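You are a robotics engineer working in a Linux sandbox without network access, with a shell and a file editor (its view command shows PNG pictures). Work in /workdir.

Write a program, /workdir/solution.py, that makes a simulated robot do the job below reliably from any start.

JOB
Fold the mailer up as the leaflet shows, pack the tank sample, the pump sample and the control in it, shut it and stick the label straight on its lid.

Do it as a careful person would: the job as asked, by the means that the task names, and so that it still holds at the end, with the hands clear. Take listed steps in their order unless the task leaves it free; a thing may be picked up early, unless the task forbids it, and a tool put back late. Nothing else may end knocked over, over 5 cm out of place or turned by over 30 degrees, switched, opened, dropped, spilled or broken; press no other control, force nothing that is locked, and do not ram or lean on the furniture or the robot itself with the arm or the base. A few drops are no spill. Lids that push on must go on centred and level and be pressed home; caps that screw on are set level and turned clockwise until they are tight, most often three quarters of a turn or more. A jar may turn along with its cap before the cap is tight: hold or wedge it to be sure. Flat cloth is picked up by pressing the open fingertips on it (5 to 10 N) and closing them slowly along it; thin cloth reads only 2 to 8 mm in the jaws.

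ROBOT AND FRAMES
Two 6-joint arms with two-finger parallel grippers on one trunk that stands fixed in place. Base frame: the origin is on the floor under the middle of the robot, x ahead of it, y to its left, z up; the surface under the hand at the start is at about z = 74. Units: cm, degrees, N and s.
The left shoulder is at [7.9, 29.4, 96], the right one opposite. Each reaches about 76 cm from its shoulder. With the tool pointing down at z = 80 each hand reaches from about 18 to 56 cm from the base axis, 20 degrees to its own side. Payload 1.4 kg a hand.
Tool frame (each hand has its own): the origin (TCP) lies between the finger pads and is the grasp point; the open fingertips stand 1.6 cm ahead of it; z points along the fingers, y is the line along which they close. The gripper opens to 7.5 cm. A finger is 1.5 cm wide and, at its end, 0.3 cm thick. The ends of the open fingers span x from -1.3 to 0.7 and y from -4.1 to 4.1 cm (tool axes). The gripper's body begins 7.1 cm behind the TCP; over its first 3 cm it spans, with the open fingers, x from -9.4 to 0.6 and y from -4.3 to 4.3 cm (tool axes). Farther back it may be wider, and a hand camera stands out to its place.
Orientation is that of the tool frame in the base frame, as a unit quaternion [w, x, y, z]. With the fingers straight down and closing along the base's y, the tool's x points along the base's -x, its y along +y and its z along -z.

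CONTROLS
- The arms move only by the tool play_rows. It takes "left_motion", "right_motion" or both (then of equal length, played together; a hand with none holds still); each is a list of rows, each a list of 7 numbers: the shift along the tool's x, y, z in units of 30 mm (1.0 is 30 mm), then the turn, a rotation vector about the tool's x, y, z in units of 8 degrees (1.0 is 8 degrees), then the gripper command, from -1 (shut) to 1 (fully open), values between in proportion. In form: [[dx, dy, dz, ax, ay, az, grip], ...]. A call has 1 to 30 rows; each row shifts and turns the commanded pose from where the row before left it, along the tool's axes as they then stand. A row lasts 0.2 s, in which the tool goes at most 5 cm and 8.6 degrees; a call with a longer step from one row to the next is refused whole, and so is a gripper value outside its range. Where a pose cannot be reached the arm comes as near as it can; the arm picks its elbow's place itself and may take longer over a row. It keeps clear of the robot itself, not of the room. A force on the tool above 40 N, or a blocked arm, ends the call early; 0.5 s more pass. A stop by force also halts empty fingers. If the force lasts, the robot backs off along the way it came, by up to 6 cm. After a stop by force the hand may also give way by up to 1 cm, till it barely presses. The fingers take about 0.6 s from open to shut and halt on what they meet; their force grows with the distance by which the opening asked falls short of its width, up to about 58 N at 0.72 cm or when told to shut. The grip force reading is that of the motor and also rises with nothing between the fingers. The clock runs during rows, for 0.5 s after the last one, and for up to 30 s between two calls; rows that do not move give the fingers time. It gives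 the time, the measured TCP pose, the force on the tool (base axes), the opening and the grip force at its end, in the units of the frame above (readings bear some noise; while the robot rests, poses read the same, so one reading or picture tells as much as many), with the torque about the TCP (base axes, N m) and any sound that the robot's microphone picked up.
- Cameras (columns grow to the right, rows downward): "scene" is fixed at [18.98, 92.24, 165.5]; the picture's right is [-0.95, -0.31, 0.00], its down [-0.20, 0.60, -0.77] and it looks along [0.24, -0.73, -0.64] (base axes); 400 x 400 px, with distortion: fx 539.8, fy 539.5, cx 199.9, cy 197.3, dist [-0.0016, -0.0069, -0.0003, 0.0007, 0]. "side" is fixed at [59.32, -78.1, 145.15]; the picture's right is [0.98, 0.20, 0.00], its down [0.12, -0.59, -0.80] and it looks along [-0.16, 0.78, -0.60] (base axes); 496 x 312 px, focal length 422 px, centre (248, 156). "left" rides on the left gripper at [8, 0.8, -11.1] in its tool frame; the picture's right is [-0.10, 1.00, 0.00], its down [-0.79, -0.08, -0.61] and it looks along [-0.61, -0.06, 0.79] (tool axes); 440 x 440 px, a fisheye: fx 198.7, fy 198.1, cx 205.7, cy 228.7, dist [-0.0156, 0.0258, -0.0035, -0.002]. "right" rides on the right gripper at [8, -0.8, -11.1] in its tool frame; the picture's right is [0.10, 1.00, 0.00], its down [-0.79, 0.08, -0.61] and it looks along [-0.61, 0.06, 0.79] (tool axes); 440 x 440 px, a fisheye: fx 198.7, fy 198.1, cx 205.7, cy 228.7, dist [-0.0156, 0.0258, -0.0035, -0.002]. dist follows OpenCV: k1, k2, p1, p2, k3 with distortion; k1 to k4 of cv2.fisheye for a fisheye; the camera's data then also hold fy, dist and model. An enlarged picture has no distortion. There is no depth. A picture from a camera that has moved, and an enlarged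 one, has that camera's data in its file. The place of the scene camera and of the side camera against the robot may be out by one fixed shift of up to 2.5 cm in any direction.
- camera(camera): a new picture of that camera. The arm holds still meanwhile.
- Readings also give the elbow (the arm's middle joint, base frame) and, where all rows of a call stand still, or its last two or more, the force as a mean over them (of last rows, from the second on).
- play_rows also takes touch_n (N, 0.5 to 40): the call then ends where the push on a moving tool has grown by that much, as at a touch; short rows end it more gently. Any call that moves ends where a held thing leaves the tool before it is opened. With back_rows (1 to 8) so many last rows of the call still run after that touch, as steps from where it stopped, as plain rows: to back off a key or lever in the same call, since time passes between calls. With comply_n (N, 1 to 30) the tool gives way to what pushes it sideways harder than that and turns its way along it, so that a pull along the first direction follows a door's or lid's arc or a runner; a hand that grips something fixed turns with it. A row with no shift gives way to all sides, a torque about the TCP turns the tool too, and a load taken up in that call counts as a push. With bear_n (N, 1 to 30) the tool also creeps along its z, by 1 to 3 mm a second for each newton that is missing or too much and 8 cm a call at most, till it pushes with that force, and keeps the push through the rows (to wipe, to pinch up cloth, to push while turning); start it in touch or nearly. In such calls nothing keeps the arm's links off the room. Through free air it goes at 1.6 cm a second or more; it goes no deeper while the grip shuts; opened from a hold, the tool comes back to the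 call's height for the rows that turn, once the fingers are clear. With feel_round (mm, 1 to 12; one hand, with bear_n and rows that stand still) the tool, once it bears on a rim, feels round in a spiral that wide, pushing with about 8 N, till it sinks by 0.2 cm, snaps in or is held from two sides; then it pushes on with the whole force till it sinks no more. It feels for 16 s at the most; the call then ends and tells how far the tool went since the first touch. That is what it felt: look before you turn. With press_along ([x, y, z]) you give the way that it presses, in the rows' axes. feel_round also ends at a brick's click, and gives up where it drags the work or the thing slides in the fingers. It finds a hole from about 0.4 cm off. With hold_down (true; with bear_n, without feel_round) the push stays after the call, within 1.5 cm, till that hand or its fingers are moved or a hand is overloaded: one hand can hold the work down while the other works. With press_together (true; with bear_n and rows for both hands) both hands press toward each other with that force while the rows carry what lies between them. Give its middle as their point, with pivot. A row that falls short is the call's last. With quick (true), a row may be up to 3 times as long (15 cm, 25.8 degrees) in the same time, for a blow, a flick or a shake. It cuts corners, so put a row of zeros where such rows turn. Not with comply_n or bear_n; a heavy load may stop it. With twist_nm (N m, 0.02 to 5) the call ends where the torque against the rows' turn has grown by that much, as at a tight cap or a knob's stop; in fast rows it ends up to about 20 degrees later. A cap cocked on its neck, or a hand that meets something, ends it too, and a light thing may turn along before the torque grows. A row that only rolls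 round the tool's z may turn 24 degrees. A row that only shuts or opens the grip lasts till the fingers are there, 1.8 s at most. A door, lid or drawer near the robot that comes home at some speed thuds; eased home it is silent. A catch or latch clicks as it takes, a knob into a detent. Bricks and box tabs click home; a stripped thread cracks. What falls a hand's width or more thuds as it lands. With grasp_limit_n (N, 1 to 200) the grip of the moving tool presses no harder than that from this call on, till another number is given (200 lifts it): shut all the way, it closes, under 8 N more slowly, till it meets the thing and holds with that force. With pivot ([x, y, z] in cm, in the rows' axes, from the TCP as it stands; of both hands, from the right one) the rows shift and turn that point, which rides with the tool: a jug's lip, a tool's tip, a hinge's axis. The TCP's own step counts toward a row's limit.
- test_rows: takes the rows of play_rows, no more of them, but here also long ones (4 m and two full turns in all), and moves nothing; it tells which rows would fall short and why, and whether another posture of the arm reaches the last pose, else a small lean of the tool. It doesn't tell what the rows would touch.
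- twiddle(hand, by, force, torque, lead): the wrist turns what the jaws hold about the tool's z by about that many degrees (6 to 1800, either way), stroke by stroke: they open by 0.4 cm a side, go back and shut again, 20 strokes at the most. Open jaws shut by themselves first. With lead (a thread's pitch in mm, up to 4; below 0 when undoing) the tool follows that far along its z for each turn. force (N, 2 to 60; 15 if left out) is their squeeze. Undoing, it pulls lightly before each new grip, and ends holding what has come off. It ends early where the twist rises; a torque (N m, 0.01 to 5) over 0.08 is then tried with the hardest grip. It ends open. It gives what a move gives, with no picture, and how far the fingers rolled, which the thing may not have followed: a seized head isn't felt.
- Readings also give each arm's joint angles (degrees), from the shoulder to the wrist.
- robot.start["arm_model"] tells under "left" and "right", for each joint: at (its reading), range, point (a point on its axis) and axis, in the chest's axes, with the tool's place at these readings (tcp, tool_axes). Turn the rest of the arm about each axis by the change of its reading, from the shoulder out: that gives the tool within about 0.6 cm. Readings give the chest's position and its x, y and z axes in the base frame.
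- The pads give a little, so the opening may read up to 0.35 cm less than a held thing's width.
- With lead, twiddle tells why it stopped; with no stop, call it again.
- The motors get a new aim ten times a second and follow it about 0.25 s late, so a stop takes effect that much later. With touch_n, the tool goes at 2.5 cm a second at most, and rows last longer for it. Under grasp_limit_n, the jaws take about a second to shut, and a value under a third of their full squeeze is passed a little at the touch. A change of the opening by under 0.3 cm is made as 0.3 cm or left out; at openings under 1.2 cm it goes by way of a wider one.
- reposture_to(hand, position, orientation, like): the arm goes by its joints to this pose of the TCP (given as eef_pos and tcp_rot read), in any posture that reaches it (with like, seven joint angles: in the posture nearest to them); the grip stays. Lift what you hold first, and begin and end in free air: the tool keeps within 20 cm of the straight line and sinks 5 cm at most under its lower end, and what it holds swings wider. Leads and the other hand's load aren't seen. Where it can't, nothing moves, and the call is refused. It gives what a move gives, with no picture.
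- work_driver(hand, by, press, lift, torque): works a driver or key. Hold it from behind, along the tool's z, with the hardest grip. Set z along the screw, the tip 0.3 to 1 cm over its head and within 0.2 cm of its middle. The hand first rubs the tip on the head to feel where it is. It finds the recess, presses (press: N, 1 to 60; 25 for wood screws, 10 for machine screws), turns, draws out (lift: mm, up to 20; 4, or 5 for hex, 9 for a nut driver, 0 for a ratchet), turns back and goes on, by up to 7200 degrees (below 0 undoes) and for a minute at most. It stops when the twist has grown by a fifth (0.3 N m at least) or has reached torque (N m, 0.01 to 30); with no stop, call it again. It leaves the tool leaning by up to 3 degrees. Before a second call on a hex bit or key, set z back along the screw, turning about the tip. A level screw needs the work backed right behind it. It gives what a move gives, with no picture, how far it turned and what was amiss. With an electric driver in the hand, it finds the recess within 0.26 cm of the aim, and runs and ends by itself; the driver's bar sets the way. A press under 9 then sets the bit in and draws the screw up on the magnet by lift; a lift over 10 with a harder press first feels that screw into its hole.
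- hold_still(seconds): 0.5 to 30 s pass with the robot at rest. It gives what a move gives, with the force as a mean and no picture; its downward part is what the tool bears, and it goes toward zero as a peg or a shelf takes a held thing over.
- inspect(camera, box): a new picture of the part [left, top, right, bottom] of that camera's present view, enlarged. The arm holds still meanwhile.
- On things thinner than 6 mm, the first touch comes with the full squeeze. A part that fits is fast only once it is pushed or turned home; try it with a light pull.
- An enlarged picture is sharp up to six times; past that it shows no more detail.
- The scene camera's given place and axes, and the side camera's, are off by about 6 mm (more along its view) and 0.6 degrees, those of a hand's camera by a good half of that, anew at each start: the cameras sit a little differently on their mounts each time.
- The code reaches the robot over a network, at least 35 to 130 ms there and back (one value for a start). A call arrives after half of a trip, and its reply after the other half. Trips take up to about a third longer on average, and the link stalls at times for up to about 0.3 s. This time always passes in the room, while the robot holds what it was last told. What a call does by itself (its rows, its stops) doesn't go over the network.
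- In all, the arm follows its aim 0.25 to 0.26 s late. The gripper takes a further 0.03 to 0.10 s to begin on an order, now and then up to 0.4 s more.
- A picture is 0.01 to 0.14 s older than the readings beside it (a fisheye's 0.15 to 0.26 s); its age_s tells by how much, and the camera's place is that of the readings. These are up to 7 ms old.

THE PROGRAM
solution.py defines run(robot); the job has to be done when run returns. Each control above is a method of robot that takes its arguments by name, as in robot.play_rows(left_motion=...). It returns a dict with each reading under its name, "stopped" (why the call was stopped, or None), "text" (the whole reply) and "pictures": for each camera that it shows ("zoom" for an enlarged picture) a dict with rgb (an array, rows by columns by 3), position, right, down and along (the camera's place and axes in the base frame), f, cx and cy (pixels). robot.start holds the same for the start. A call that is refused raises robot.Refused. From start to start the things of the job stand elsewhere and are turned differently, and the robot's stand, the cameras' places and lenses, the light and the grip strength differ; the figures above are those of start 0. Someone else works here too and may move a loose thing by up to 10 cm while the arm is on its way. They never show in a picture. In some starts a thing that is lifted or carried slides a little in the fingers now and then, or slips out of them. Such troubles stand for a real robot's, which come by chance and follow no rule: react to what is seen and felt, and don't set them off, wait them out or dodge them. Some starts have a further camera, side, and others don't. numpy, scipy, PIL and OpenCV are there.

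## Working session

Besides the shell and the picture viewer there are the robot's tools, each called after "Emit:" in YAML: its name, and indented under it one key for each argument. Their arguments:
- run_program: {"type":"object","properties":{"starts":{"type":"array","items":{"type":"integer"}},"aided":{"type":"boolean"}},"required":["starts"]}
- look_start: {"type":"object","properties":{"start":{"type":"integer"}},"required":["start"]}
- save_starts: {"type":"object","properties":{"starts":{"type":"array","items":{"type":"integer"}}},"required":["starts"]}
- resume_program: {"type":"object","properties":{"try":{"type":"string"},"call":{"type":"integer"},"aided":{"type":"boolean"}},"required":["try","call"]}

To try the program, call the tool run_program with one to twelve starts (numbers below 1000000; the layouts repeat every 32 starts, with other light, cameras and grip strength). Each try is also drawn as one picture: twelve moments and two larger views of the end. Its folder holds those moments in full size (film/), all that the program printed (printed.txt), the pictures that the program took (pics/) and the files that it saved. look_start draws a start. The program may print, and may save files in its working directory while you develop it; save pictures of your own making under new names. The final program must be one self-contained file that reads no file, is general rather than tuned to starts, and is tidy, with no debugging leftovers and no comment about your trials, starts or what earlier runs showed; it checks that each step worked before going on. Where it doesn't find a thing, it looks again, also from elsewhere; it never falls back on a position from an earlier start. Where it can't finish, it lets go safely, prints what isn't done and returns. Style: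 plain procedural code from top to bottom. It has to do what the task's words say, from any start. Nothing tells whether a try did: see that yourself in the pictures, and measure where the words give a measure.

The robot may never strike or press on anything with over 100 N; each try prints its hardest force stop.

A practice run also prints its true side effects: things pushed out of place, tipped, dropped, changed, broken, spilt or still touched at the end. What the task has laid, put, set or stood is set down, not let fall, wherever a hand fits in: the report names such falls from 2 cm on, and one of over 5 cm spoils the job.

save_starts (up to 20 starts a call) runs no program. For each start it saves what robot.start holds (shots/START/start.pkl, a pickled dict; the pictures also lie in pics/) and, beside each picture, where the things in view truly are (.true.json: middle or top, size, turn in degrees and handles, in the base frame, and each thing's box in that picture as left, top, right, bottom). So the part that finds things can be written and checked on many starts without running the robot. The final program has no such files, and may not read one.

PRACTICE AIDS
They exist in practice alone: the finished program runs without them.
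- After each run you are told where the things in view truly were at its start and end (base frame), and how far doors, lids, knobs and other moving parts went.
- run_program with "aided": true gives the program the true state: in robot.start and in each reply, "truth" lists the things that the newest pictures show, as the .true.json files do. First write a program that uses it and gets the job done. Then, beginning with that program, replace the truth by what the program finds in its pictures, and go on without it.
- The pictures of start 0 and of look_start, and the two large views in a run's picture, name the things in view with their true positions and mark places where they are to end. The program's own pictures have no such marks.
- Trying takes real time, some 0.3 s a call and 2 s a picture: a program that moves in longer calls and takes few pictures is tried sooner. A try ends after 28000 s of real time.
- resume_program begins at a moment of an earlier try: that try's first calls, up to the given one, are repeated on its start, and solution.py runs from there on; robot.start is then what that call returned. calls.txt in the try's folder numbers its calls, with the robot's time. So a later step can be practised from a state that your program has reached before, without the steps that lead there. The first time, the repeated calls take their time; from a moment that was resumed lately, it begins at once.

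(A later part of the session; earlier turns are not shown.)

```bash
cd /workdir; cat src/a_core.py
```

```text
"""Fold a roll-end mailer, pack three sample jars in it, shut it and label it."""
import re
import time

import cv2
import numpy as np
from scipy.ndimage import map_coordinates
from scipy.optimize import least_squares
from scipy.spatial.transform import Rotation

HANDS = ('left', 'right')
SIDE = {'left': 1, 'right': -1}
OTHER = {'left': 'right', 'right': 'left'}
TABLE = 74.0
UP = np.array([0.0, 0.0, 1.0])
JOINTS = [0, 1, 3, 4, 5, 6]
STIFFNESS = np.array([80, 80, 80, 17, 12, 12])
OPEN, SHUT = 7.5, 0.08

# All that the program knows: readings, commanded poses, calibration and the mailer's state.
K = {}


class Trouble(Exception):
    """A step that cannot be finished."""


def need(condition, complaint):
    if not condition:
        raise Trouble(complaint)


# ---------------------------------------------------------------- geometry

def vec(*v):
    return np.array(v, float)


def unit(v):
    v = np.asarray(v, float)
    return v / np.linalg.norm(v)


def cross(a, b):
    return np.array([a[1] * b[2] - a[2] * b[1], a[2] * b[0] - a[0] * b[2], a[0] * b[1] - a[1] * b[0]])


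def turn(v):
    """Rotation matrix of a rotation vector."""
    return cv2.Rodrigues(np.asarray(v, float))[0]


def spin(axis, degrees):
    return turn(unit(axis) * np.radians(degrees))


def rotvec(R):
    v = vec(R[2, 1] - R[1, 2], R[0, 2] - R[2, 0], R[1, 0] - R[0, 1]) / 2
    s, c = np.linalg.norm(v), (np.trace(R) - 1) / 2
    if c < -0.9:
        return Rotation.from_matrix(R).as_rotvec()
    return v if s < 1e-9 else v * np.arctan2(s, c) / s


def angle_between(A, B):
    return np.degrees(np.linalg.norm(rotvec(A.T @ B)))


def wrap(degrees):
    return (degrees + 180) % 360 - 180


def sin(degrees):
    return np.sin(np.radians(degrees))


def cos(degrees):
    return np.cos(np.radians(degrees))


def tan(degrees):
    return np.tan(np.radians(degrees))


def lerp(a, b, count):
    return [tuple(np.add(a, np.subtract(b, a) * k / count)) for k in range(1, count + 1)]


def tool(fingers, camera_side):
    """Tool axes from the way the fingers point and the side that the hand camera is on."""
    z = unit(fingers)
    x = unit(np.asarray(camera_side, float) - z * np.dot(camera_side, z))
    return np.column_stack([x, cross(z, x), z])


# ---------------------------------------------------------------- arm model

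def read_arm(model, chest):
    u, _, v = np.linalg.svd(np.array(model['tool_axes']).T)
    return dict(at=np.radians(model['at'])[JOINTS], range=np.radians(model['range'])[JOINTS],
                point=np.array(model['point'])[JOINTS] + chest, axis=[unit(model['axis'][j]) for j in JOINTS],
                tcp=np.array(model['tcp']) + chest, axes=u @ v)


def forward(hand, q):
    """Nominal tool pose for joint angles, with each joint's point and axis."""
    arm = K['arm'][hand]
    R, t = np.eye(3), np.zeros(3)
    points, axes = np.empty((6, 3)), np.empty((6, 3))
    for j in range(6):
        p, a = arm['point'][j], arm['axis'][j]
        points[j], axes[j] = R @ p + t, R @ a
        Q = turn(a * (q[j] - arm['at'][j]))
        t = t + R @ (p - Q @ p)
        R = R @ Q
    return R @ arm['tcp'] + t, R @ arm['axes'], points, axes


def inverse(hand, p, R, q):
    """Joint angles for a nominal pose, and by how much (cm) they miss it."""
    limits = K['arm'][hand]['range']
    for _ in range(40):
        a, A, points, axes = forward(hand, q)
        error = np.r_[p - a, 15 * rotvec(R @ A.T)]
        if np.linalg.norm(error) < 0.02:
            break
        J = np.vstack([np.cross(axes, a - points).T, 15 * axes.T])
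        pull = J.T @ error
        J[:, (q <= limits[:, 0]) & (pull < 0) | (q >= limits[:, 1]) & (pull > 0)] = 0
        step = np.linalg.solve(J.T @ J + (0.3 + 8 * np.linalg.norm(error)) * np.eye(6), J.T @ error)
        new = np.clip(q + step * min(1, 0.4 / np.abs(step).max()), limits[:, 0], limits[:, 1])
        if np.abs(new - q).max() < 1e-4:
            break
        q = new
    return q, np.linalg.norm(error)


# An arm's error: joint offsets, shift and turn of its mount, give of the joints under their
# own weight, shift and turn of the hand camera. These are the values to expect and their spread.
ERROR_MEAN = np.r_[np.zeros(6), 0, 0, 0, 0, -0.018, 0, np.radians([0, 0.05, 0.1, 0.3, 0.15, 0]), np.zeros(6)]
ERROR_SPREAD = np.r_[np.radians([0.6, 0.9, 1.2, 4.5, 2.5, 2.5]), 1.2, 0.6, 0.4, 0.006, 0.012, 0.004,
                     np.radians([0.001, 0.05, 0.15, 0.2, 0.2, 0.001]), 0.35, 0.35, 0.4, 0.006, 0.006, 0.006]


def weight_torques(points, axes, p, R):
    masses = ((1.2, (points[1] + points[2]) / 2), (0.9, (points[2] + points[3]) / 2),
              (0.45, (points[3] + points[4]) / 2), (0.4, points[5]), (0.7, p + R @ vec(-4, 0, -10)))
    torques = np.zeros(6)
    for j in range(1, 6):
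        arm = sum(m * (c - points[j]) for m, c in masses[j - 1:])
        torques[j] = 0.0981 * (arm[0] * axes[j][1] - arm[1] * axes[j][0])
    return torques


def true_pose(hand, p, R, q, error=None):
    """Where the tool truly is when it reads (p, R) at joint angles q."""
    e = K['error'][hand] if error is None else error
    a, A, points, axes = forward(hand, q)
    b, B, _, _ = forward(hand, q + e[:6] + e[12:18] * weight_torques(points, axes, a, A))
    mount, foot = turn(e[9:12]), K['arm'][hand]['point'][0]
    return foot + e[6:9] + mount @ (b + p - a - foot), mount @ B @ A.T @ R


def reading_for(hand, p, R, q):
    """The reading at which the tool truly is at (p, R), with its joint angles and their miss."""
    (a, A, _, _), miss = forward(hand, q), 0.0
    for _ in range(4):
        b, B = true_pose(hand, a, A, q)
        if np.linalg.norm(p - b) + 0.25 * angle_between(B, R) < 0.03:
            break
        a, A = a + p - b, R @ B.T @ A
        q, miss = inverse(hand, a, A, q)
    return a, A, q, miss


def reading(hand):
    r = K['last']
    w, x, y, z = r[hand + '_tcp_rot']
    return (np.array(r[hand + '_eef_pos'], float), Rotation.from_quat([x, y, z, w]).as_matrix(),
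            np.radians(r[hand + '_joint angles'])[JOINTS])


def where(hand):
    return true_pose(hand, *reading(hand))


def width(hand):
    return K['last'][hand + '_width']


def posture(hand, p, R):
    """Joint angles at which the tool truly is at a pose, and by how much they miss it."""
    foot, best = K['arm'][hand]['point'][0], (None, np.inf)
    wrist = p + R @ vec(-4.4, 0, -24) - foot
    for pitch, roll in ((90, 0), (45, 60), (45, -60)):
        start = np.radians([-SIDE[hand] * np.degrees(np.arctan2(wrist[1], wrist[0])), 35, 100, 30, pitch, roll])
        if best[1] > 5:
            best = min(best, reading_for(hand, p, R, start)[2:], key=lambda found: found[1])
    return best


def slack(hand, p, R):
    """Degrees that the joints have left at a pose; below 0 if it is out of reach."""
    q, miss = posture(hand, p, R)
    if miss > 0.1:
        return -10 * miss
    limits = K['arm'][hand]['range']
    room = np.degrees(np.minimum(q - limits[:, 0], limits[:, 1] - q))
    return (room - [0, 0, 12, 0, 8, 0]).min()


# ---------------------------------------------------------------- moving

def call(name, **arguments):
    reply = getattr(K['robot'], name)(**arguments)
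    if 't' in reply:
        K['last'] = {key: value for key, value in reply.items() if key != 'pictures'}
    K['clicks'] += sum('click' in line for line in reply['text'].split('\n') if line.startswith('heard'))
    return reply


def begin(robot):
    start = robot.start
    K.clear()
    K.update(robot=robot, last=start, clicks=0, command={}, goal={}, push={}, trim={},
             contact={hand: vec(0, 0, 1.6) for hand in HANDS}, opening={hand: OPEN for hand in HANDS},
             arm={hand: read_arm(start['arm_model'][hand], np.array(start['chest position'])) for hand in HANDS},
             error={hand: ERROR_MEAN.copy() for hand in HANDS}, sights=[], tips={},
             pose=None, folds={}, jars={}, label=None, again=False, holder=None, load=None, way_down=[], packed=[])
    K['cameras'] = {name: hand_view(name, picture) if name in HANDS else view_of(picture) for name, picture in start['pictures'].items()}
    K['fixed'] = {name: np.zeros(6) for name in K['cameras'] if name not in HANDS}
    for hand in HANDS:
        resume_from_reading(hand)


def resume_from_reading(hand):
    K['command'][hand] = reading(hand)
    K['goal'][hand] = where(hand)
    K['push'][hand], K['trim'][hand] = np.zeros(6), np.zeros(3)


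def give(hand, q, push):
    """The shift and turn by which the soft arm has to be sent beyond a pose to push there with a force and a moment."""
    p, R, points, axes = forward(hand, q)
    bend = (np.cross(axes, p + R @ K['contact'][hand] - points) @ push[:3] / 100 + axes @ push[3:]) / STIFFNESS
    return np.r_[bend @ np.cross(axes, p - points), bend @ axes]


def play(paths, speed=4.0, turning=8.0, rest=0, push=None, carrying=False, **options):
    """Move hands together through equally many true poses (p, R, opening or None); speeds are per row.

    A hand's push (N), one for all poses or one for each, is built up on the way and stays.
    A pose that is out of reach is left out. Returns whether the last one was reached."""
    hands, ends = list(paths), []
    rows, marks = {hand: [] for hand in hands}, {hand: [] for hand in hands}
    goal, command, opening = dict(K['goal']), dict(K['command']), dict(K['opening'])
    pushed = dict(K['push'])
    pushes = {hand: (push or {}).get(hand, pushed[hand]) for hand in hands}

    def add_row(hand, p, R, force):
        a, A, q = command[hand]
        b, B, q, _ = reading_for(hand, p + K['trim'][hand], R, q)
        beyond = give(hand, q, force)
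        shift, twist = A.T @ (b + beyond[:3] - a), np.degrees(rotvec(A.T @ turn(beyond[3:]) @ B))
        part = min(1, 4.95 / max(np.linalg.norm(shift), 1e-6), 8.55 / max(np.linalg.norm(twist), 1e-6))
        command[hand] = a + A @ shift * part, A @ turn(np.radians(twist) * part), q
        grip = float(np.clip(opening[hand] / OPEN * 2 - 1, -1, 1))
        rows[hand].append([*(shift * part / 3).tolist(), *(twist * part / 8).tolist(), grip])
        marks[hand].append((command[hand], (p, R), opening[hand], force))

    for k, stops in enumerate(zip(*paths.values())):
        count, push = 1, {hand: np.r_[force[k] if isinstance(force, list) else force, np.zeros(6)][:6] for hand, force in pushes.items()}
        for hand, (p, R, _) in zip(hands, stops):
            count = max(count, np.linalg.norm(p - goal[hand][0]) / speed, angle_between(goal[hand][1], R) / turning,
                        np.linalg.norm(push[hand] - pushed[hand]) / 5)
        count = int(np.ceil(count - 1e-6))
        for hand, (p, R, wide) in zip(hands, stops):
            a, A = goal[hand]
            opening[hand] = opening[hand] if wide is None else wide
            for f in np.arange(1, count + 1) / count:
                K['trim'][hand] = K['trim'][hand] * np.exp(-np.linalg.norm(p - a) / count / 8)
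                add_row(hand, a + (p - a) * f, A @ turn(rotvec(A.T @ R) * f), pushed[hand] + (push[hand] - pushed[hand]) * f)
            goal[hand], pushed[hand] = (p, R), push[hand]
        ends.append(len(rows[hands[0]]))
    for hand in hands:
        rows[hand] += [[0.0] * 6 + rows[hand][-1][6:]] * rest
        marks[hand] += marks[hand][-1:] * rest
    done, total = 0, len(rows[hands[0]])
    while done < total:
        reply = call('play_rows', **{hand + '_motion': rows[hand][done:done + 30] for hand in hands}, **options)
        short = re.search(r'out of reach.*?row (\d+)', reply['text'])
        folded_away = None if carrying else re.search(r'stopped in row (\d+).*held thing left', reply['text'])
        done = min(done + int((folded_away or short or (0, 30))[1]), total)
        for hand in hands:
            K['command'][hand], K['goal'][hand], K['opening'][hand], K['push'][hand] = marks[hand][done - 1]
            if (reply['stopped'] or short) and not folded_away:
                resume_from_reading(hand)
        for hand in HANDS if reply['stopped'] else hands if short else ():
            realign(hand)
        need(folded_away or not reply['stopped'], f"the {' and the '.join(hands)} hand was stopped ({reply['stopped']})")
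        if short and not folded_away:
            k = np.searchsorted(ends, done) + 1
            return k < len(ends) and play({hand: paths[hand][k:] for hand in hands}, speed, turning, rest,
                                          {hand: force[k:] if isinstance(force, list) else force for hand, force in pushes.items()}, carrying, **options)
    return True


def follow(hand, stops, push=None, **options):
    return play({hand: stops}, push=None if push is None else {hand: push}, **options)


def move(hand, p, R=None, opening=None, **options):
    return follow(hand, [(p, K['goal'][hand][1] if R is None else R, opening)], **options)


def shift(hand, by, **options):
    return move(hand, K['goal'][hand][0] + by, **options)


def set_jaws(hand, opening, rest=2, **options):
    return move(hand, K['goal'][hand][0], None, opening, rest=rest, **options)


def realign(hand):
    """After a stop only the robot knows the commanded pose. Set it anew, with the hand in free air."""
    p, R, _ = K['command'][hand]
    x, y, z, w = Rotation.from_matrix(R).as_quat().tolist()
    try:
        call('reposture_to', hand=hand, position=p.tolist(), orientation=[w, x, y, z], like=K['last'][hand + '_joint angles'])
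    except K['robot'].Refused:
        resume_from_reading(hand)


def fell_behind(hand):
    """The robot cuts a command short that would bring it too near itself. If it has, go on from where the free hand is."""
    (a, A, _), (b, B, _) = K['command'][hand], reading(hand)
    behind = not K['push'][hand].any() and (np.linalg.norm(a - b) > 1.0 or angle_between(A, B) > 2.0)
    if behind:
        resume_from_reading(hand)
        realign(hand)
    return behind


def settle(hand):
    """Take out what the joints' friction has left between a free hand and its goal, for the moves nearby."""
    miss = K['goal'][hand][0] - where(hand)[0]
    if np.linalg.norm(miss) < 0.8:
        K['trim'][hand] = K['trim'][hand] + miss


def lag(hand):
    """The shift and turn from where a hand is to its goal."""
    (p, R), (a, A) = K['goal'][hand], where(hand)
    return np.r_[p - a, rotvec(R @ A.T)]


def needed_push(hand, most):
    """The push that would bring a loaded hand to its goal, up to a force."""
    soft = np.column_stack([give(hand, K['command'][hand][2], load) for load in np.eye(6)])
    scale = vec(1, 1, 1, 0.05, 0.05, 0.05)
    A = soft * scale / scale[:, None]
    push = K['push'][hand] + scale * np.linalg.solve(A.T @ A + 1e-4 * np.eye(6), A.T @ (lag(hand) / scale))
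    return push * min(1, most / np.linalg.norm(push[:3]))
```

```bash
cd /workdir; cat src/e_fold.py
```

```text
# ---------------------------------------------------------------- holding the mailer

def leaning(hand, outward, forward=0.0, camera=(0, -1, 0)):
    """Tool axes with the hand leaning out to its own side and the fingers pointing toward the lid by so many degrees."""
    return tool(way(-ACROSS[hand] * tan(outward), tan(forward), -1), way(*camera))


def upright_tool(hand, outward, forward=0.0):
    """Tool axes with the jaws closing from front to back and the camera on the hand's own side."""
    return leaning(hand, outward, forward, (ACROSS[hand], 0, 0))


def side_tool(hand, lean, tilt=21.0, base=None):
    """Tool axes with the jaws closing across the mailer, the hand leaning out to its own side and toward the front."""
    axes = frame_of(K['pose'])[1] if base is None else base[1]
    return axes @ tool((-ACROSS[hand] * sin(lean) * cos(tilt), sin(tilt), -cos(lean) * cos(tilt)), (0, -1, 0))


def backed(stop, by, opening=None):
    """A stop drawn back along the fingers."""
    return stop[0] - by * stop[1][:, 2], stop[1], stop[2] if opening is None else opening


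def aloft(pose, height, roll):
    """The base's frame when it is lifted and rolled left side up."""
    origin, axes = frame_of(pose)
    return origin + height * UP, axes @ spin((0, 1, 0), roll)


def wall_grip(fold, base=None):
    """The stop at which the right hand holds the front wall from above."""
    origin, axes = panel_frame('front', {'front': fold}, base)
    return origin + axes @ vec(5, -8.75, 0), axes @ tool((-sin(20), cos(20), 0), (1, 0, 0)), 0


# Where the fingertips take the back wall, and how steeply: on the hanging blank, and as deep as the lid's wing lets them in.
FORK, DEEP = (-7.6, 9.85, 26), (-7.45, 10.4, 22)


def back_grip(fold, base=None, grip=DEEP):
    """The stop at which the left hand has the back wall's corner between its fingers, from the side."""
    origin, axes = panel_frame('back', {'back': fold}, base)
    return tip_at(origin + axes @ vec(*grip[:2], 0), axes @ tool((cos(grip[2]), -sin(grip[2]), 0), (0, -1, 0)), 0)


def side_grip(hand, base=None):
    """The stop at which a hand holds its finished side wall from above."""
    return tip_at(on_panel('base', 8.47 * ACROSS[hand], 0, 1.35, base=base), side_tool(hand, 0, 25, base), 0)


def note_grip(hand):
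    """Keep where the holding hand is in the mailer's frame. Under a push the arm gives a little more than it reads."""
    (origin, axes), (p, R) = frame_of(K['pose']), where(hand)
    K['holder'], K['grip'] = hand, (axes.T @ (p - 0.06 * K['push'][hand][:3] - origin), axes.T @ R)


def carrying(base):
    """The stop at which the holding hand has the mailer's base at a frame."""
    origin, axes = base
    return origin + axes @ K['grip'][0], axes @ K['grip'][1], 0


# An opening at which no corner of card can get between the fingers' slides.
NARROW = 2.4


def take(hand, stop, opening, run_up):
    """Come in along the fingers and shut them on card."""
    travel(hand, backed(stop, run_up, opening))
    follow(hand, [backed(stop, 1, opening)], speed=2)
    settle(hand)
    follow(hand, [backed(stop, 1, NARROW), backed(stop, 0, NARROW), stop], rest=3)
    need(0.08 < width(hand) < 1.4, f'the {hand} hand did not shut on card')


def let_go(hand):
    shift(hand, 0, push=0)
    set_jaws(hand, np.clip(width(hand) + 1.2, 3, OPEN), grasp_limit_n=200)
    shift(hand, -8 * K['goal'][hand][1][:, 2])
    if K['holder'] == hand:
        K['holder'] = None


def hold_mailer(hand):
    """Let a hand hold the mailer down: by the side wall on its side if that is finished, else by the back wall."""
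    if K['holder'] != hand:
        finished = K['folds'].get(hand + ' outer', 0) > 80
        refit(hand, back=3 if finished else 9)
        take(hand, side_grip(hand) if finished else back_grip(K['folds']['back']), 3.5, 7)
        if not finished:
            follow(hand, [back_grip(88)])
            K['folds']['back'] = 88
        shift(hand, 0, push=-10 * UP)
        if K['holder']:
            let_go(OTHER[hand])
        note_grip(hand)


def check_hold(others=(), **doubts):
    """Look at the held mailer. It would swing about the ear's crease in a shallow hold on the back wall, so take that anew."""
    hand = K['holder']
    refit(OTHER[hand], others=others, **doubts)
    note_grip(hand)
    p, R, _ = carrying(frame_of(K['pose']))
    if K['folds'].get(hand + ' outer', 0) < 80 and (p + 1.6 * R[:, 2] - place(DEEP[0], 0, 0)) @ way(-1, 0, 0) > 0.55:
        shift(hand, 0, push=0)
        set_jaws(hand, 1.5)
        follow(hand, [backed(back_grip(88), 0, 1.5)], speed=0.5, turning=3, rest=1)
        settle(hand)
        follow(hand, [backed(back_grip(88), 0, 1.5), back_grip(88)], rest=3)
        need(0.08 < width(hand) < 0.7, 'the left hand lost the back wall')
        shift(hand, 0, push=-10 * UP)
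        K['folds']['back'] = 88
        refit(OTHER[hand])
        note_grip(hand)


def slide(pose):
    """Slide the mailer to a pose by the wall that is held."""
    hand = K['holder']
    for _ in range(2):
        if np.linalg.norm((pose - K['pose']) / (1.3, 1.5, 4.5)) > 1:
            follow(hand, [carrying(aloft(K['pose'], 0.3, 0))], push=0)
            follow(hand, [carrying(aloft(each, 0.3, 0)) for each in route(pose)[0]], speed=2, turning=5, carrying=True)
            follow(hand, [carrying(frame_of(pose))], push=-10 * UP, rest=1)
            K['pose'] = pose
            check_hold()


def near_site(site, tolerance=1.0):
    return np.linalg.norm((K['pose'] - site) / (2.2, 3, 7)) < tolerance


def put_back(site):
    """Slide the open box back to a site if it has got away from there."""
    if not near_site(site):
        make_room(K['rooms']['lid'], mailer_balls(frame_of((K['pose'] + site) / 2)))
        hold_mailer('left')
        slide(site)
        let_go('left')
        refit('left', back=3)


# ---------------------------------------------------------------- front and back wall

# Rows for which a crease is kept folded so that it takes its set, and the share of the angle that then stays.
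DWELL, SET = 24, 0.585


def pry_stops(hand, start):
    """Stops at which the rear fingertip pins the base, and the front one comes down, takes the wall's edge and lifts it."""
    inset, side = min(2.0, 7.1 - 5.72 * cos(start)), ACROSS[hand]
    pin = place(3.5 * side, inset - 5.15, CARD)

    def stop(rock, opening):
        return tip_at(pin, tool(way(0, -sin(rock - 2.3), -cos(rock - 2.3)), way(side, 0, 0)), opening, -side)

    edges = [vec(inset + 5.72 * cos(fold), 5.72 * sin(fold)) for fold in np.linspace(start, start + (24 if start < 4 else 46), 7)]
    rocks = [np.degrees(np.arctan2(edge[1], edge[0]) - np.arctan2(edges[0][1], edges[0][0])) for edge in edges]
    return [stop(0, OPEN)] + [stop(rock, edge @ vec(cos(rock), sin(rock))) for rock, edge in zip(rocks, edges)]


def pry_front_wall(hand, force):
    """One fingertip pins the base, the other one takes the wall's edge and lifts it by rocking the hand."""
    start, rear = max(0, K['folds'].get('front', 0.0)), -ACROSS[hand]
    (p, R, _), *rocking = pry_stops(hand, start)
    travel(hand, (p + 5 * UP, R, OPEN), (p + 1.5 * UP, R, OPEN))
    move(hand, p + 0.7 * UP, speed=0.4)
    settle(hand)
    K['contact'][hand] = vec(0, rear * (1.5 if start < 4 else 3.5), 1.6)
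    follow(hand, [(p, R, OPEN)] * 2, speed=0.4, push=-16 * UP)
    follow(hand, [backed(rocking[0], 0, 0)], grasp_limit_n=12, rest=1)
    K['contact'][hand] = vec(0, rear * 3.3, 1.6)
    K['folds']['front'] = np.interp(start, (0, 5, 18, 26, 45), (6, 16, 30, 50, 62))
    follow(hand, [backed(stop, 0, 0) for stop in rocking[1:]], push=-force * UP, turning=4)
    p, R = where(hand)
    pin = p + R @ vec(0, rear * width(hand) / 2, 1.6)
    follow(hand, [tip_at(pin + 0.4 * UP, R, opening, rear) for opening in np.linspace(width(hand), OPEN, 4)[1:]]
           + [tip_at(pin + 9 * UP, rocking[0][1], OPEN, rear)], push=0, rest=1, grasp_limit_n=200)
    K['contact'][hand] = vec(0, 0, 1.6)


# The blank on its way from tipped up to set down: shift toward the lid, turn, roll, front wall, back wall.
TIPPED, NEARLY, DOWN = (-3, 31, 26, 68, 0), (-1, 10, 10, 75, 50), (0, 0, 0, 75, 80)


def tipping(site, shift_, yaw, roll, front, back, droop=0.0):
    """The base's frame, the folds and the stops of both hands at a moment of raising the walls.

    The blank hangs down from the front crease by the droop, and its lowest corner just clears the table."""
    origin, axes = aloft(beside(site, 0, shift_, yaw), 20.9 * sin(roll) + 9 * sin(droop), roll)
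    drooped = axes @ spin((1, 0, 0), -droop)
    base = origin + (drooped - axes) @ vec(0, 5.15, 0), drooped
    return base, {'front': front - droop, 'back': back}, {'right': wall_grip(front - droop, base), 'left': back_grip(back, base, FORK)}


def tip_and_fork(site):
    """Tip the blank up by its front wall, take the back wall from the side and fold it well over. That hand keeps its hold."""
    fold, front = K['folds']['front'] + 8, TIPPED[3]
    (p, R, _), up = wall_grip(fold), panel_frame('front', {'front': fold})[1] @ vec(0, -1, 0)
    travel('right', (p + 4.5 * up, R, 3.5))
    move('right', p + 0.5 * up, speed=1.5)
    settle('right')
    follow('right', [(p, R, 3.5), (p, R, 0)], rest=2)
    need(width('right') > 0.08, 'the right hand missed the front wall')
    tipped = (*TIPPED, front - np.interp(K['folds']['front'], (40, 49, 53, 63), (40, 49, 51.7, 56.6)))
    stops = [tipping(site, *TIPPED[:2], part ** 2 * TIPPED[2], front, 0, part * tipped[-1])[2] for part in (0.25, 0.5, 0.75, 1)]
    K['way_down'] = [stop['right'] for stop in stops[::-1]]
    poses = route(beside(site, 0, *TIPPED[:2]))[0]
    follow('right', [wall_grip(front)] + [wall_grip(front, aloft(pose, 0.5, 0)) for pose in poses] + K['way_down'][::-1],
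           speed=1.5, turning=4, rest=1, carrying=True)
    K['pose'] = poses[-1]
    need(width('right') > 0.08 and np.linalg.norm(lag('right')[:3]) < 1.3, 'the blank did not come along freely')
    settle('right')
    shift('right', 0)
    fork = stops[-1]['left']
    p, R, _ = backed(fork, 8.5)
    travel('left', (p + 6 * UP, R, 6), (p, R, 6))
    PROBE(tipping(site, *tipped))
    follow('left', [backed(fork, 1.2, opening) for opening in (6, 4, NARROW, NARROW)] + [backed(fork, 0, NARROW)] * 2 + [fork], speed=2, rest=3)
    need(0.08 < width('left') < 0.7, 'the left hand missed the back wall')
    stops = [tipping(site, *moment)[2] for moment in lerp(tipped, (*NEARLY, 0), 4) + lerp(NEARLY, DOWN, 3)]
    play({hand: [stop[hand] for stop in stops] for hand in HANDS}, speed=2, turning=6, rest=1)
    K.update(pose=site, way_down=[])
    p, R, _ = backed(stops[-1]['right'], 6)
    follow('right', [backed(stops[-1]['right'], 0, 3)] * 2 + [(p, R, 3), (p + way(14, 0, 5), R, 3)])
    follow('left', [back_grip(fold, grip=FORK) for fold in (95, 115, 130)], push=5 * way(0, -0.5, -1), turning=6, rest=DWELL)
    follow('left', [back_grip(fold, grip=FORK) for fold in (115, 100, 88)], push=-8 * UP, turning=6)
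    K['folds'].update(front=K['folds']['front'] + 3, back=88)
    note_grip('left')


# Points on the lower part of a finger, from its pad outward, in the tool frame.
FINGER_END = np.array([(x, y, 1.6 - up) for up in np.arange(0, 4.1, 0.25) for x, y in (
    (0.65, 0), (-0.55 - 0.86 * up, 0), (0.65, 0.2 + 0.186 * up + 0.24 * max(up - 2.85, 0)), (-0.55 - 0.86 * up, 0.2 + 0.07 * up))])


def touching(name, x, y, R, folds, fingers=(1, -1)):
    """Where the fingertips are when the given fingers, with their tips over a point of a panel, just touch its outside."""
    origin, axes = panel_frame(name, folds)
    tip = origin + axes @ vec(x, y, 0)
    points = (tip + np.vstack([FINGER_END * (1, f, 1) - (0, 0, 1.6) for f in fingers]) @ R.T - origin) @ axes
    outline = np.float32(PANELS[name][3])
    depth = max(z for u, v, z in points if cv2.pointPolygonTest(outline, (u, v), False) >= 0)
    return tip - (depth + CARD / 2) * axes[:, 2]


def sweep(hand, name, stop_at, fold, end, most, rest=0):
    """Push a flap round its crease, no faster than the soft arm follows, while the holding hand takes up the push."""
    other, outward = OTHER[hand], PANELS[name][2]
    crease = panel_frame(name)[1] @ vec(outward[1], -outward[0], 0)
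    for _ in range(int((end - fold) / 10) + 4):
        behind = 15 * lag(hand)[:3] @ panel_frame(name, {name: fold})[1][:, 2]
        if fold == end and behind < 5:
            break
        ahead = min(np.clip(24 - behind, 5, 18), end - fold)
        fold = min(fold + ahead + 1e-6, end)
        stop, push = stop_at(fold), needed_push(hand, most * np.interp(fold, (70, 110), (0.4, 1)))
        push[:3] = spin(crease, ahead) @ push[:3]
        level, arm = push[:3] * (1, 1, 0), (stop[0] - K['goal'][other][0]) / 100
        brace = np.r_[K['push'][other][2] * UP - 0.5 * level, -0.5 * cross(arm, level)[2] * UP]
        play({hand: [stop], other: [(*K['goal'][other], None)]}, push={hand: push, other: brace}, speed=0.8)
    if rest:
        shift(hand, 0, rest=rest)
    K['folds'][name] = SET * end


def ease_off(hand, stops, speed=1.0):
    """Let a flap come back slowly along stops."""
    other = OTHER[hand]
    play({hand: stops, other: [(*K['goal'][other], None)] * len(stops)}, push={hand: 0, other: K['push'][other][2] * UP}, speed=speed)


def front_wall_stop(fold):
    R = upright_tool('right', 15, np.interp(fold, (90, 150), (24, 12)))
    return tip_at(touching('front', 0, -10, R, {'front': fold}), R)


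def crease_front_wall(force):
    """Press the front wall down toward the base with the shut fingers, so that it will stand upright by itself."""
    start = K['folds']['front'] - 15
    travel('right', backed(front_wall_stop(start), 5), front_wall_stop(start), speed=3)
    sweep('right', 'front', front_wall_stop, start, 158, force, DWELL)
    ease_off('right', [front_wall_stop(fold) for fold in (140, 120, 100, 90, 80, 70)])
    follow('right', [backed(front_wall_stop(70), 7)], rest=1)


# ---------------------------------------------------------------- ears and side walls

def back_ear_stop(hand, fold):
    name, R = hand + ' back ear', side_tool(hand, 45, np.interp(fold, (30, 140), (6, 39)))
    return tip_at(touching(name, ACROSS[hand] * 12.1, 7.4, R, {name: fold, 'back': 88}), R)


def front_ear_stop(hand, fold, backing):
    """The rear finger is low on the ear, so that the wall stays up. Past 50 degrees the other one goes in front of the wall."""
    name, R = hand + ' front ear', upright_tool(hand, np.interp(fold, (0, 30, 90, 140), (36, 45, 45, 31)), np.interp(fold, (50, 100), (20, 0)))
    rear = 1 if R[:, 1] @ way(0, 1, 0) > 0 else -1
    tip = touching(name, ACROSS[hand] * np.interp(fold, (20, 80, 140), (12.4, 11.2, 11.7)), -6.8, R, {name: fold, 'front': 87}, (rear,))
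    return tip_at(tip, R, max(SHUT, (tip - place(0, -backing, 0)) @ way(0, 1, 0) * np.interp(fold, (75, 100), (0, 1))), rear)


def fold_back_ear(hand):
    """Sweep the ear round with the shut fingers till it lies near its wall, and hold it there a moment."""
    start = K['folds'].get(hand + ' back ear', 0) - 25
    stop = back_ear_stop(hand, start)
    travel(hand, backed(stop, 5), stop, speed=3)
    sweep(hand, hand + ' back ear', lambda fold: back_ear_stop(hand, fold), start, 148, 8, DWELL)
    ease_off(hand, [back_ear_stop(hand, fold) for fold in (135, 115, 95, 78, 62)])
    follow(hand, [backed(back_ear_stop(hand, 62), 7)], rest=1)


def ear_grip(fold, opening):
    """The stop at which the right hand has its front ear between the fingers, from above."""
    origin, axes = panel_frame('right front ear', {'right front ear': fold, 'front': 86})
    return tip_at(origin + axes @ vec(11.8, -8.1, 0), axes @ tool((0, 1, 0), (1, 0, 0)), opening)


def break_front_ear():
    """A crease is stiff till it has been folded once, too stiff for the loose wall to stand a push. So take the ear and bend it."""
    start = K['folds'].get('right front ear', 0)
    take('right', ear_grip(start, 0), 3.5, 5)
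    follow('right', [ear_grip(fold, 0) for fold in np.linspace(start, 50, 5)[1:]], turning=6, rest=6)
    follow('right', [ear_grip(38, 0), ear_grip(26, 0), ear_grip(26, 3), ear_grip(26, 3), backed(ear_grip(26, 3), 5)], speed=2)
    K['folds']['right front ear'] = 26


def fold_front_ear(hand):
    """Sweep the ear round with one finger and pinch it toward its wall, which that stands upright."""
    if hand == 'right' and K['folds'].get('right front ear', 0) < 20:
        break_front_ear()
    start, inward = min(K['folds'].get(hand + ' front ear', 0) - 35, 20), way(-ACROSS[hand], 0, 0)
    stop = front_ear_stop(hand, start, 7)
    travel(hand, backed(stop, 5), stop, speed=3)
    follow(hand, [front_ear_stop(hand, fold, 7) for fold in np.linspace(start, 50, 5)[1:]], speed=1, push=inward + way(0, 0.5, 0))
    follow(hand, [front_ear_stop(hand, fold, 7) for fold in (62, 75, 88, 100)], speed=1, push=2 * inward, rest=1)
    follow(hand, [front_ear_stop(hand, *step) for step in lerp((100, 7), (146, 5.2), 4)], speed=0.7, rest=DWELL, push=1.5 * inward)
    follow(hand, [front_ear_stop(hand, *step) for step in lerp((146, 5.2), (110, 5.2), 2) + lerp((110, 5.2), (100, 7), 3)], speed=0.4, push=0)
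    p, R, wide = front_ear_stop(hand, 100, 7)
    away = backed((p - 2 * inward, R, wide), 8)
    follow(hand, [(p - 2 * inward, R, wide), away, (away[0] - 3 * inward + way(0, 6, 0), R, wide)], rest=1)
    K['folds'][hand + ' front ear'] = SET * 146


def lifted(hand, part):
    """The base's frame when it is so far on the way up, with the hand's side higher."""
    return aloft(K['pose'], 10 * part, -10 * part * ACROSS[hand])


def side_stop(hand, lift, outer, over, a, b, lean=None, opening=None, spare=0.0):
    """The stop at which the fingertips lie on the inner and the outer side wall, a and b from the strip between them."""
    side, base = ACROSS[hand], lifted(hand, lift)
    folds = {hand + ' outer': outer, hand + ' top': over / 2, hand + ' inner': over / 2}
    upper = on_panel(hand + ' inner', side * (15.24 + a), 0, -CARD / 2 - spare, folds, base)
    chord = (upper - on_panel(hand + ' outer', side * (14.6 - b), 0, -CARD / 2, folds, base)) @ base[1]
    lean = np.degrees(np.arctan2(chord[2], -side * chord[0])) if lean is None else lean
    R = side_tool(hand, lean, np.interp(over, (20, 110), (21, 33)), base)
    finger = 1 if R[:, 1] @ base[1] @ vec(-side * cos(lean), 0, sin(lean)) > 0 else -1
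    return tip_at(upper, R, np.linalg.norm(chord) if opening is None else opening, finger)


# Moments of raising a side wall, as values for side_stop.
OUTSIDE, UNDER, TOUCH = (1, 0, 0, 8, 0, 60, 1, 5.0), (1, 0, 0, 3.6, 0, 60, 5, 4.8), (0.6, 10, 6, 3.8, 0, 58, 5, 0.2)
HALF, LEVEL = (0.25, 42, 12, 4, 0, 55, 5, 0.2), (0, 65, 12, 4, 0, 53, 5, 0.2)


def raise_side(hand):
    """Lift the mailer, get the upper finger under the side's flat strip and set the mailer down, so that the strip folds up."""
    other = OTHER[hand]
    p, R, _ = side_stop(hand, *OUTSIDE)
    travel(hand, (p + 3 * UP, R, 1))
    K['way_down'] = [carrying(frame_of(K['pose']))]
    follow(other, [carrying(aloft(K['pose'], 1.5, 0)), carrying(lifted(hand, 1))], push=0, turning=3, speed=1.5, rest=1, carrying=True)
    need(np.linalg.norm(where(other)[0] - carrying(lifted(hand, 1))[0]) < 2.5, f'the {other} hand cannot lift the mailer here')
    follow(hand, [side_stop(hand, *moment) for moment in (OUTSIDE, (*UNDER[:6], 1, UNDER[7]), UNDER)], speed=2)
    steps = lerp(UNDER, TOUCH, 2) + lerp(TOUCH, HALF, 3) + lerp(HALF, LEVEL, 2)
    play({hand: [side_stop(hand, *step) for step in steps], other: [carrying(lifted(hand, step[0])) for step in steps]}, speed=1.2)
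    shift(other, 0, push=-10 * UP)
    K['way_down'] = []
    K['folds'].update({hand + ' outer': 65, hand + ' top': 6, hand + ' inner': 6})


def rolling_stop(hand, outer, over):
    return side_stop(hand, 0, outer, over, 4, 0, np.interp(over, (10, 50, 90), (55, 52, 45)), np.interp(over, (10, 25), (5, 5.4)), 0.15)


def roll_over(hand):
    """Stand the side wall up and turn its inner half over with the upper finger, whose pad presses the strip between them flat."""
    side, outer, over = ACROSS[hand], K['folds'][hand + ' outer'], max(10, K['folds'][hand + ' top'] + K['folds'][hand + ' inner'])
    follow(hand, [rolling_stop(hand, *step) for step in lerp((outer, over), (88, min(over, 90)), 2)], speed=1.2, push=2 * way(-side, 0, 0))
    overs = [each for each in (23, 37, 50, 50, 63, 77) if each > over] + [90, 90]
    follow(hand, [rolling_stop(hand, 90, each) for each in overs], speed=1, push=[4 * way(-side * cos(each), 0, -sin(each)) for each in overs])
    edge = side_stop(hand, 0, 90, 115, 1.8, 4)
    follow(hand, [side_stop(hand, 0, 90, 100, 3, 2.5), edge, edge], speed=1, turning=4, push=[-4 * UP, -4 * UP, -17 * UP], rest=12)
    overs = (122, 130, 138, 146, 155, 155, 163, 171)
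    follow(hand, [edge] + [side_stop(hand, 0, 90, each, 4, 3.8) for each in overs] + [wall_squeeze(hand, -7)], speed=1, turning=4,
           push=[-4 * UP] + [-(3 + 3 * sin(each)) * UP for each in (*overs, 180)], rest=1)
    K['folds'].update({hand + ' ' + part: 90 for part in ('outer', 'top', 'inner', 'front ear', 'back ear')})


def wall_squeeze(hand, lean, opening=1.1):
    """The stop at which the fingers are astride the double wall."""
    return side_stop(hand, 0, 90, 180, 4, 3.8, lean, opening)


def seat_tab(hand):
    """Squeeze the double wall and roll the hand inward, which draws the inner half down with its tab into the slot."""
    set_jaws(hand, 0, grasp_limit_n=30, rest=4)
    if hand == 'left':
        let_go('right')
        park('right')
    follow(hand, [wall_squeeze(hand, lean, 0) for lean in (-12, -22, -22, -22, -12)], push=-10 * UP, turning=3)
    follow(hand, [wall_squeeze(hand, -4, 0)], push=0, turning=3)
    let_go(hand)
```

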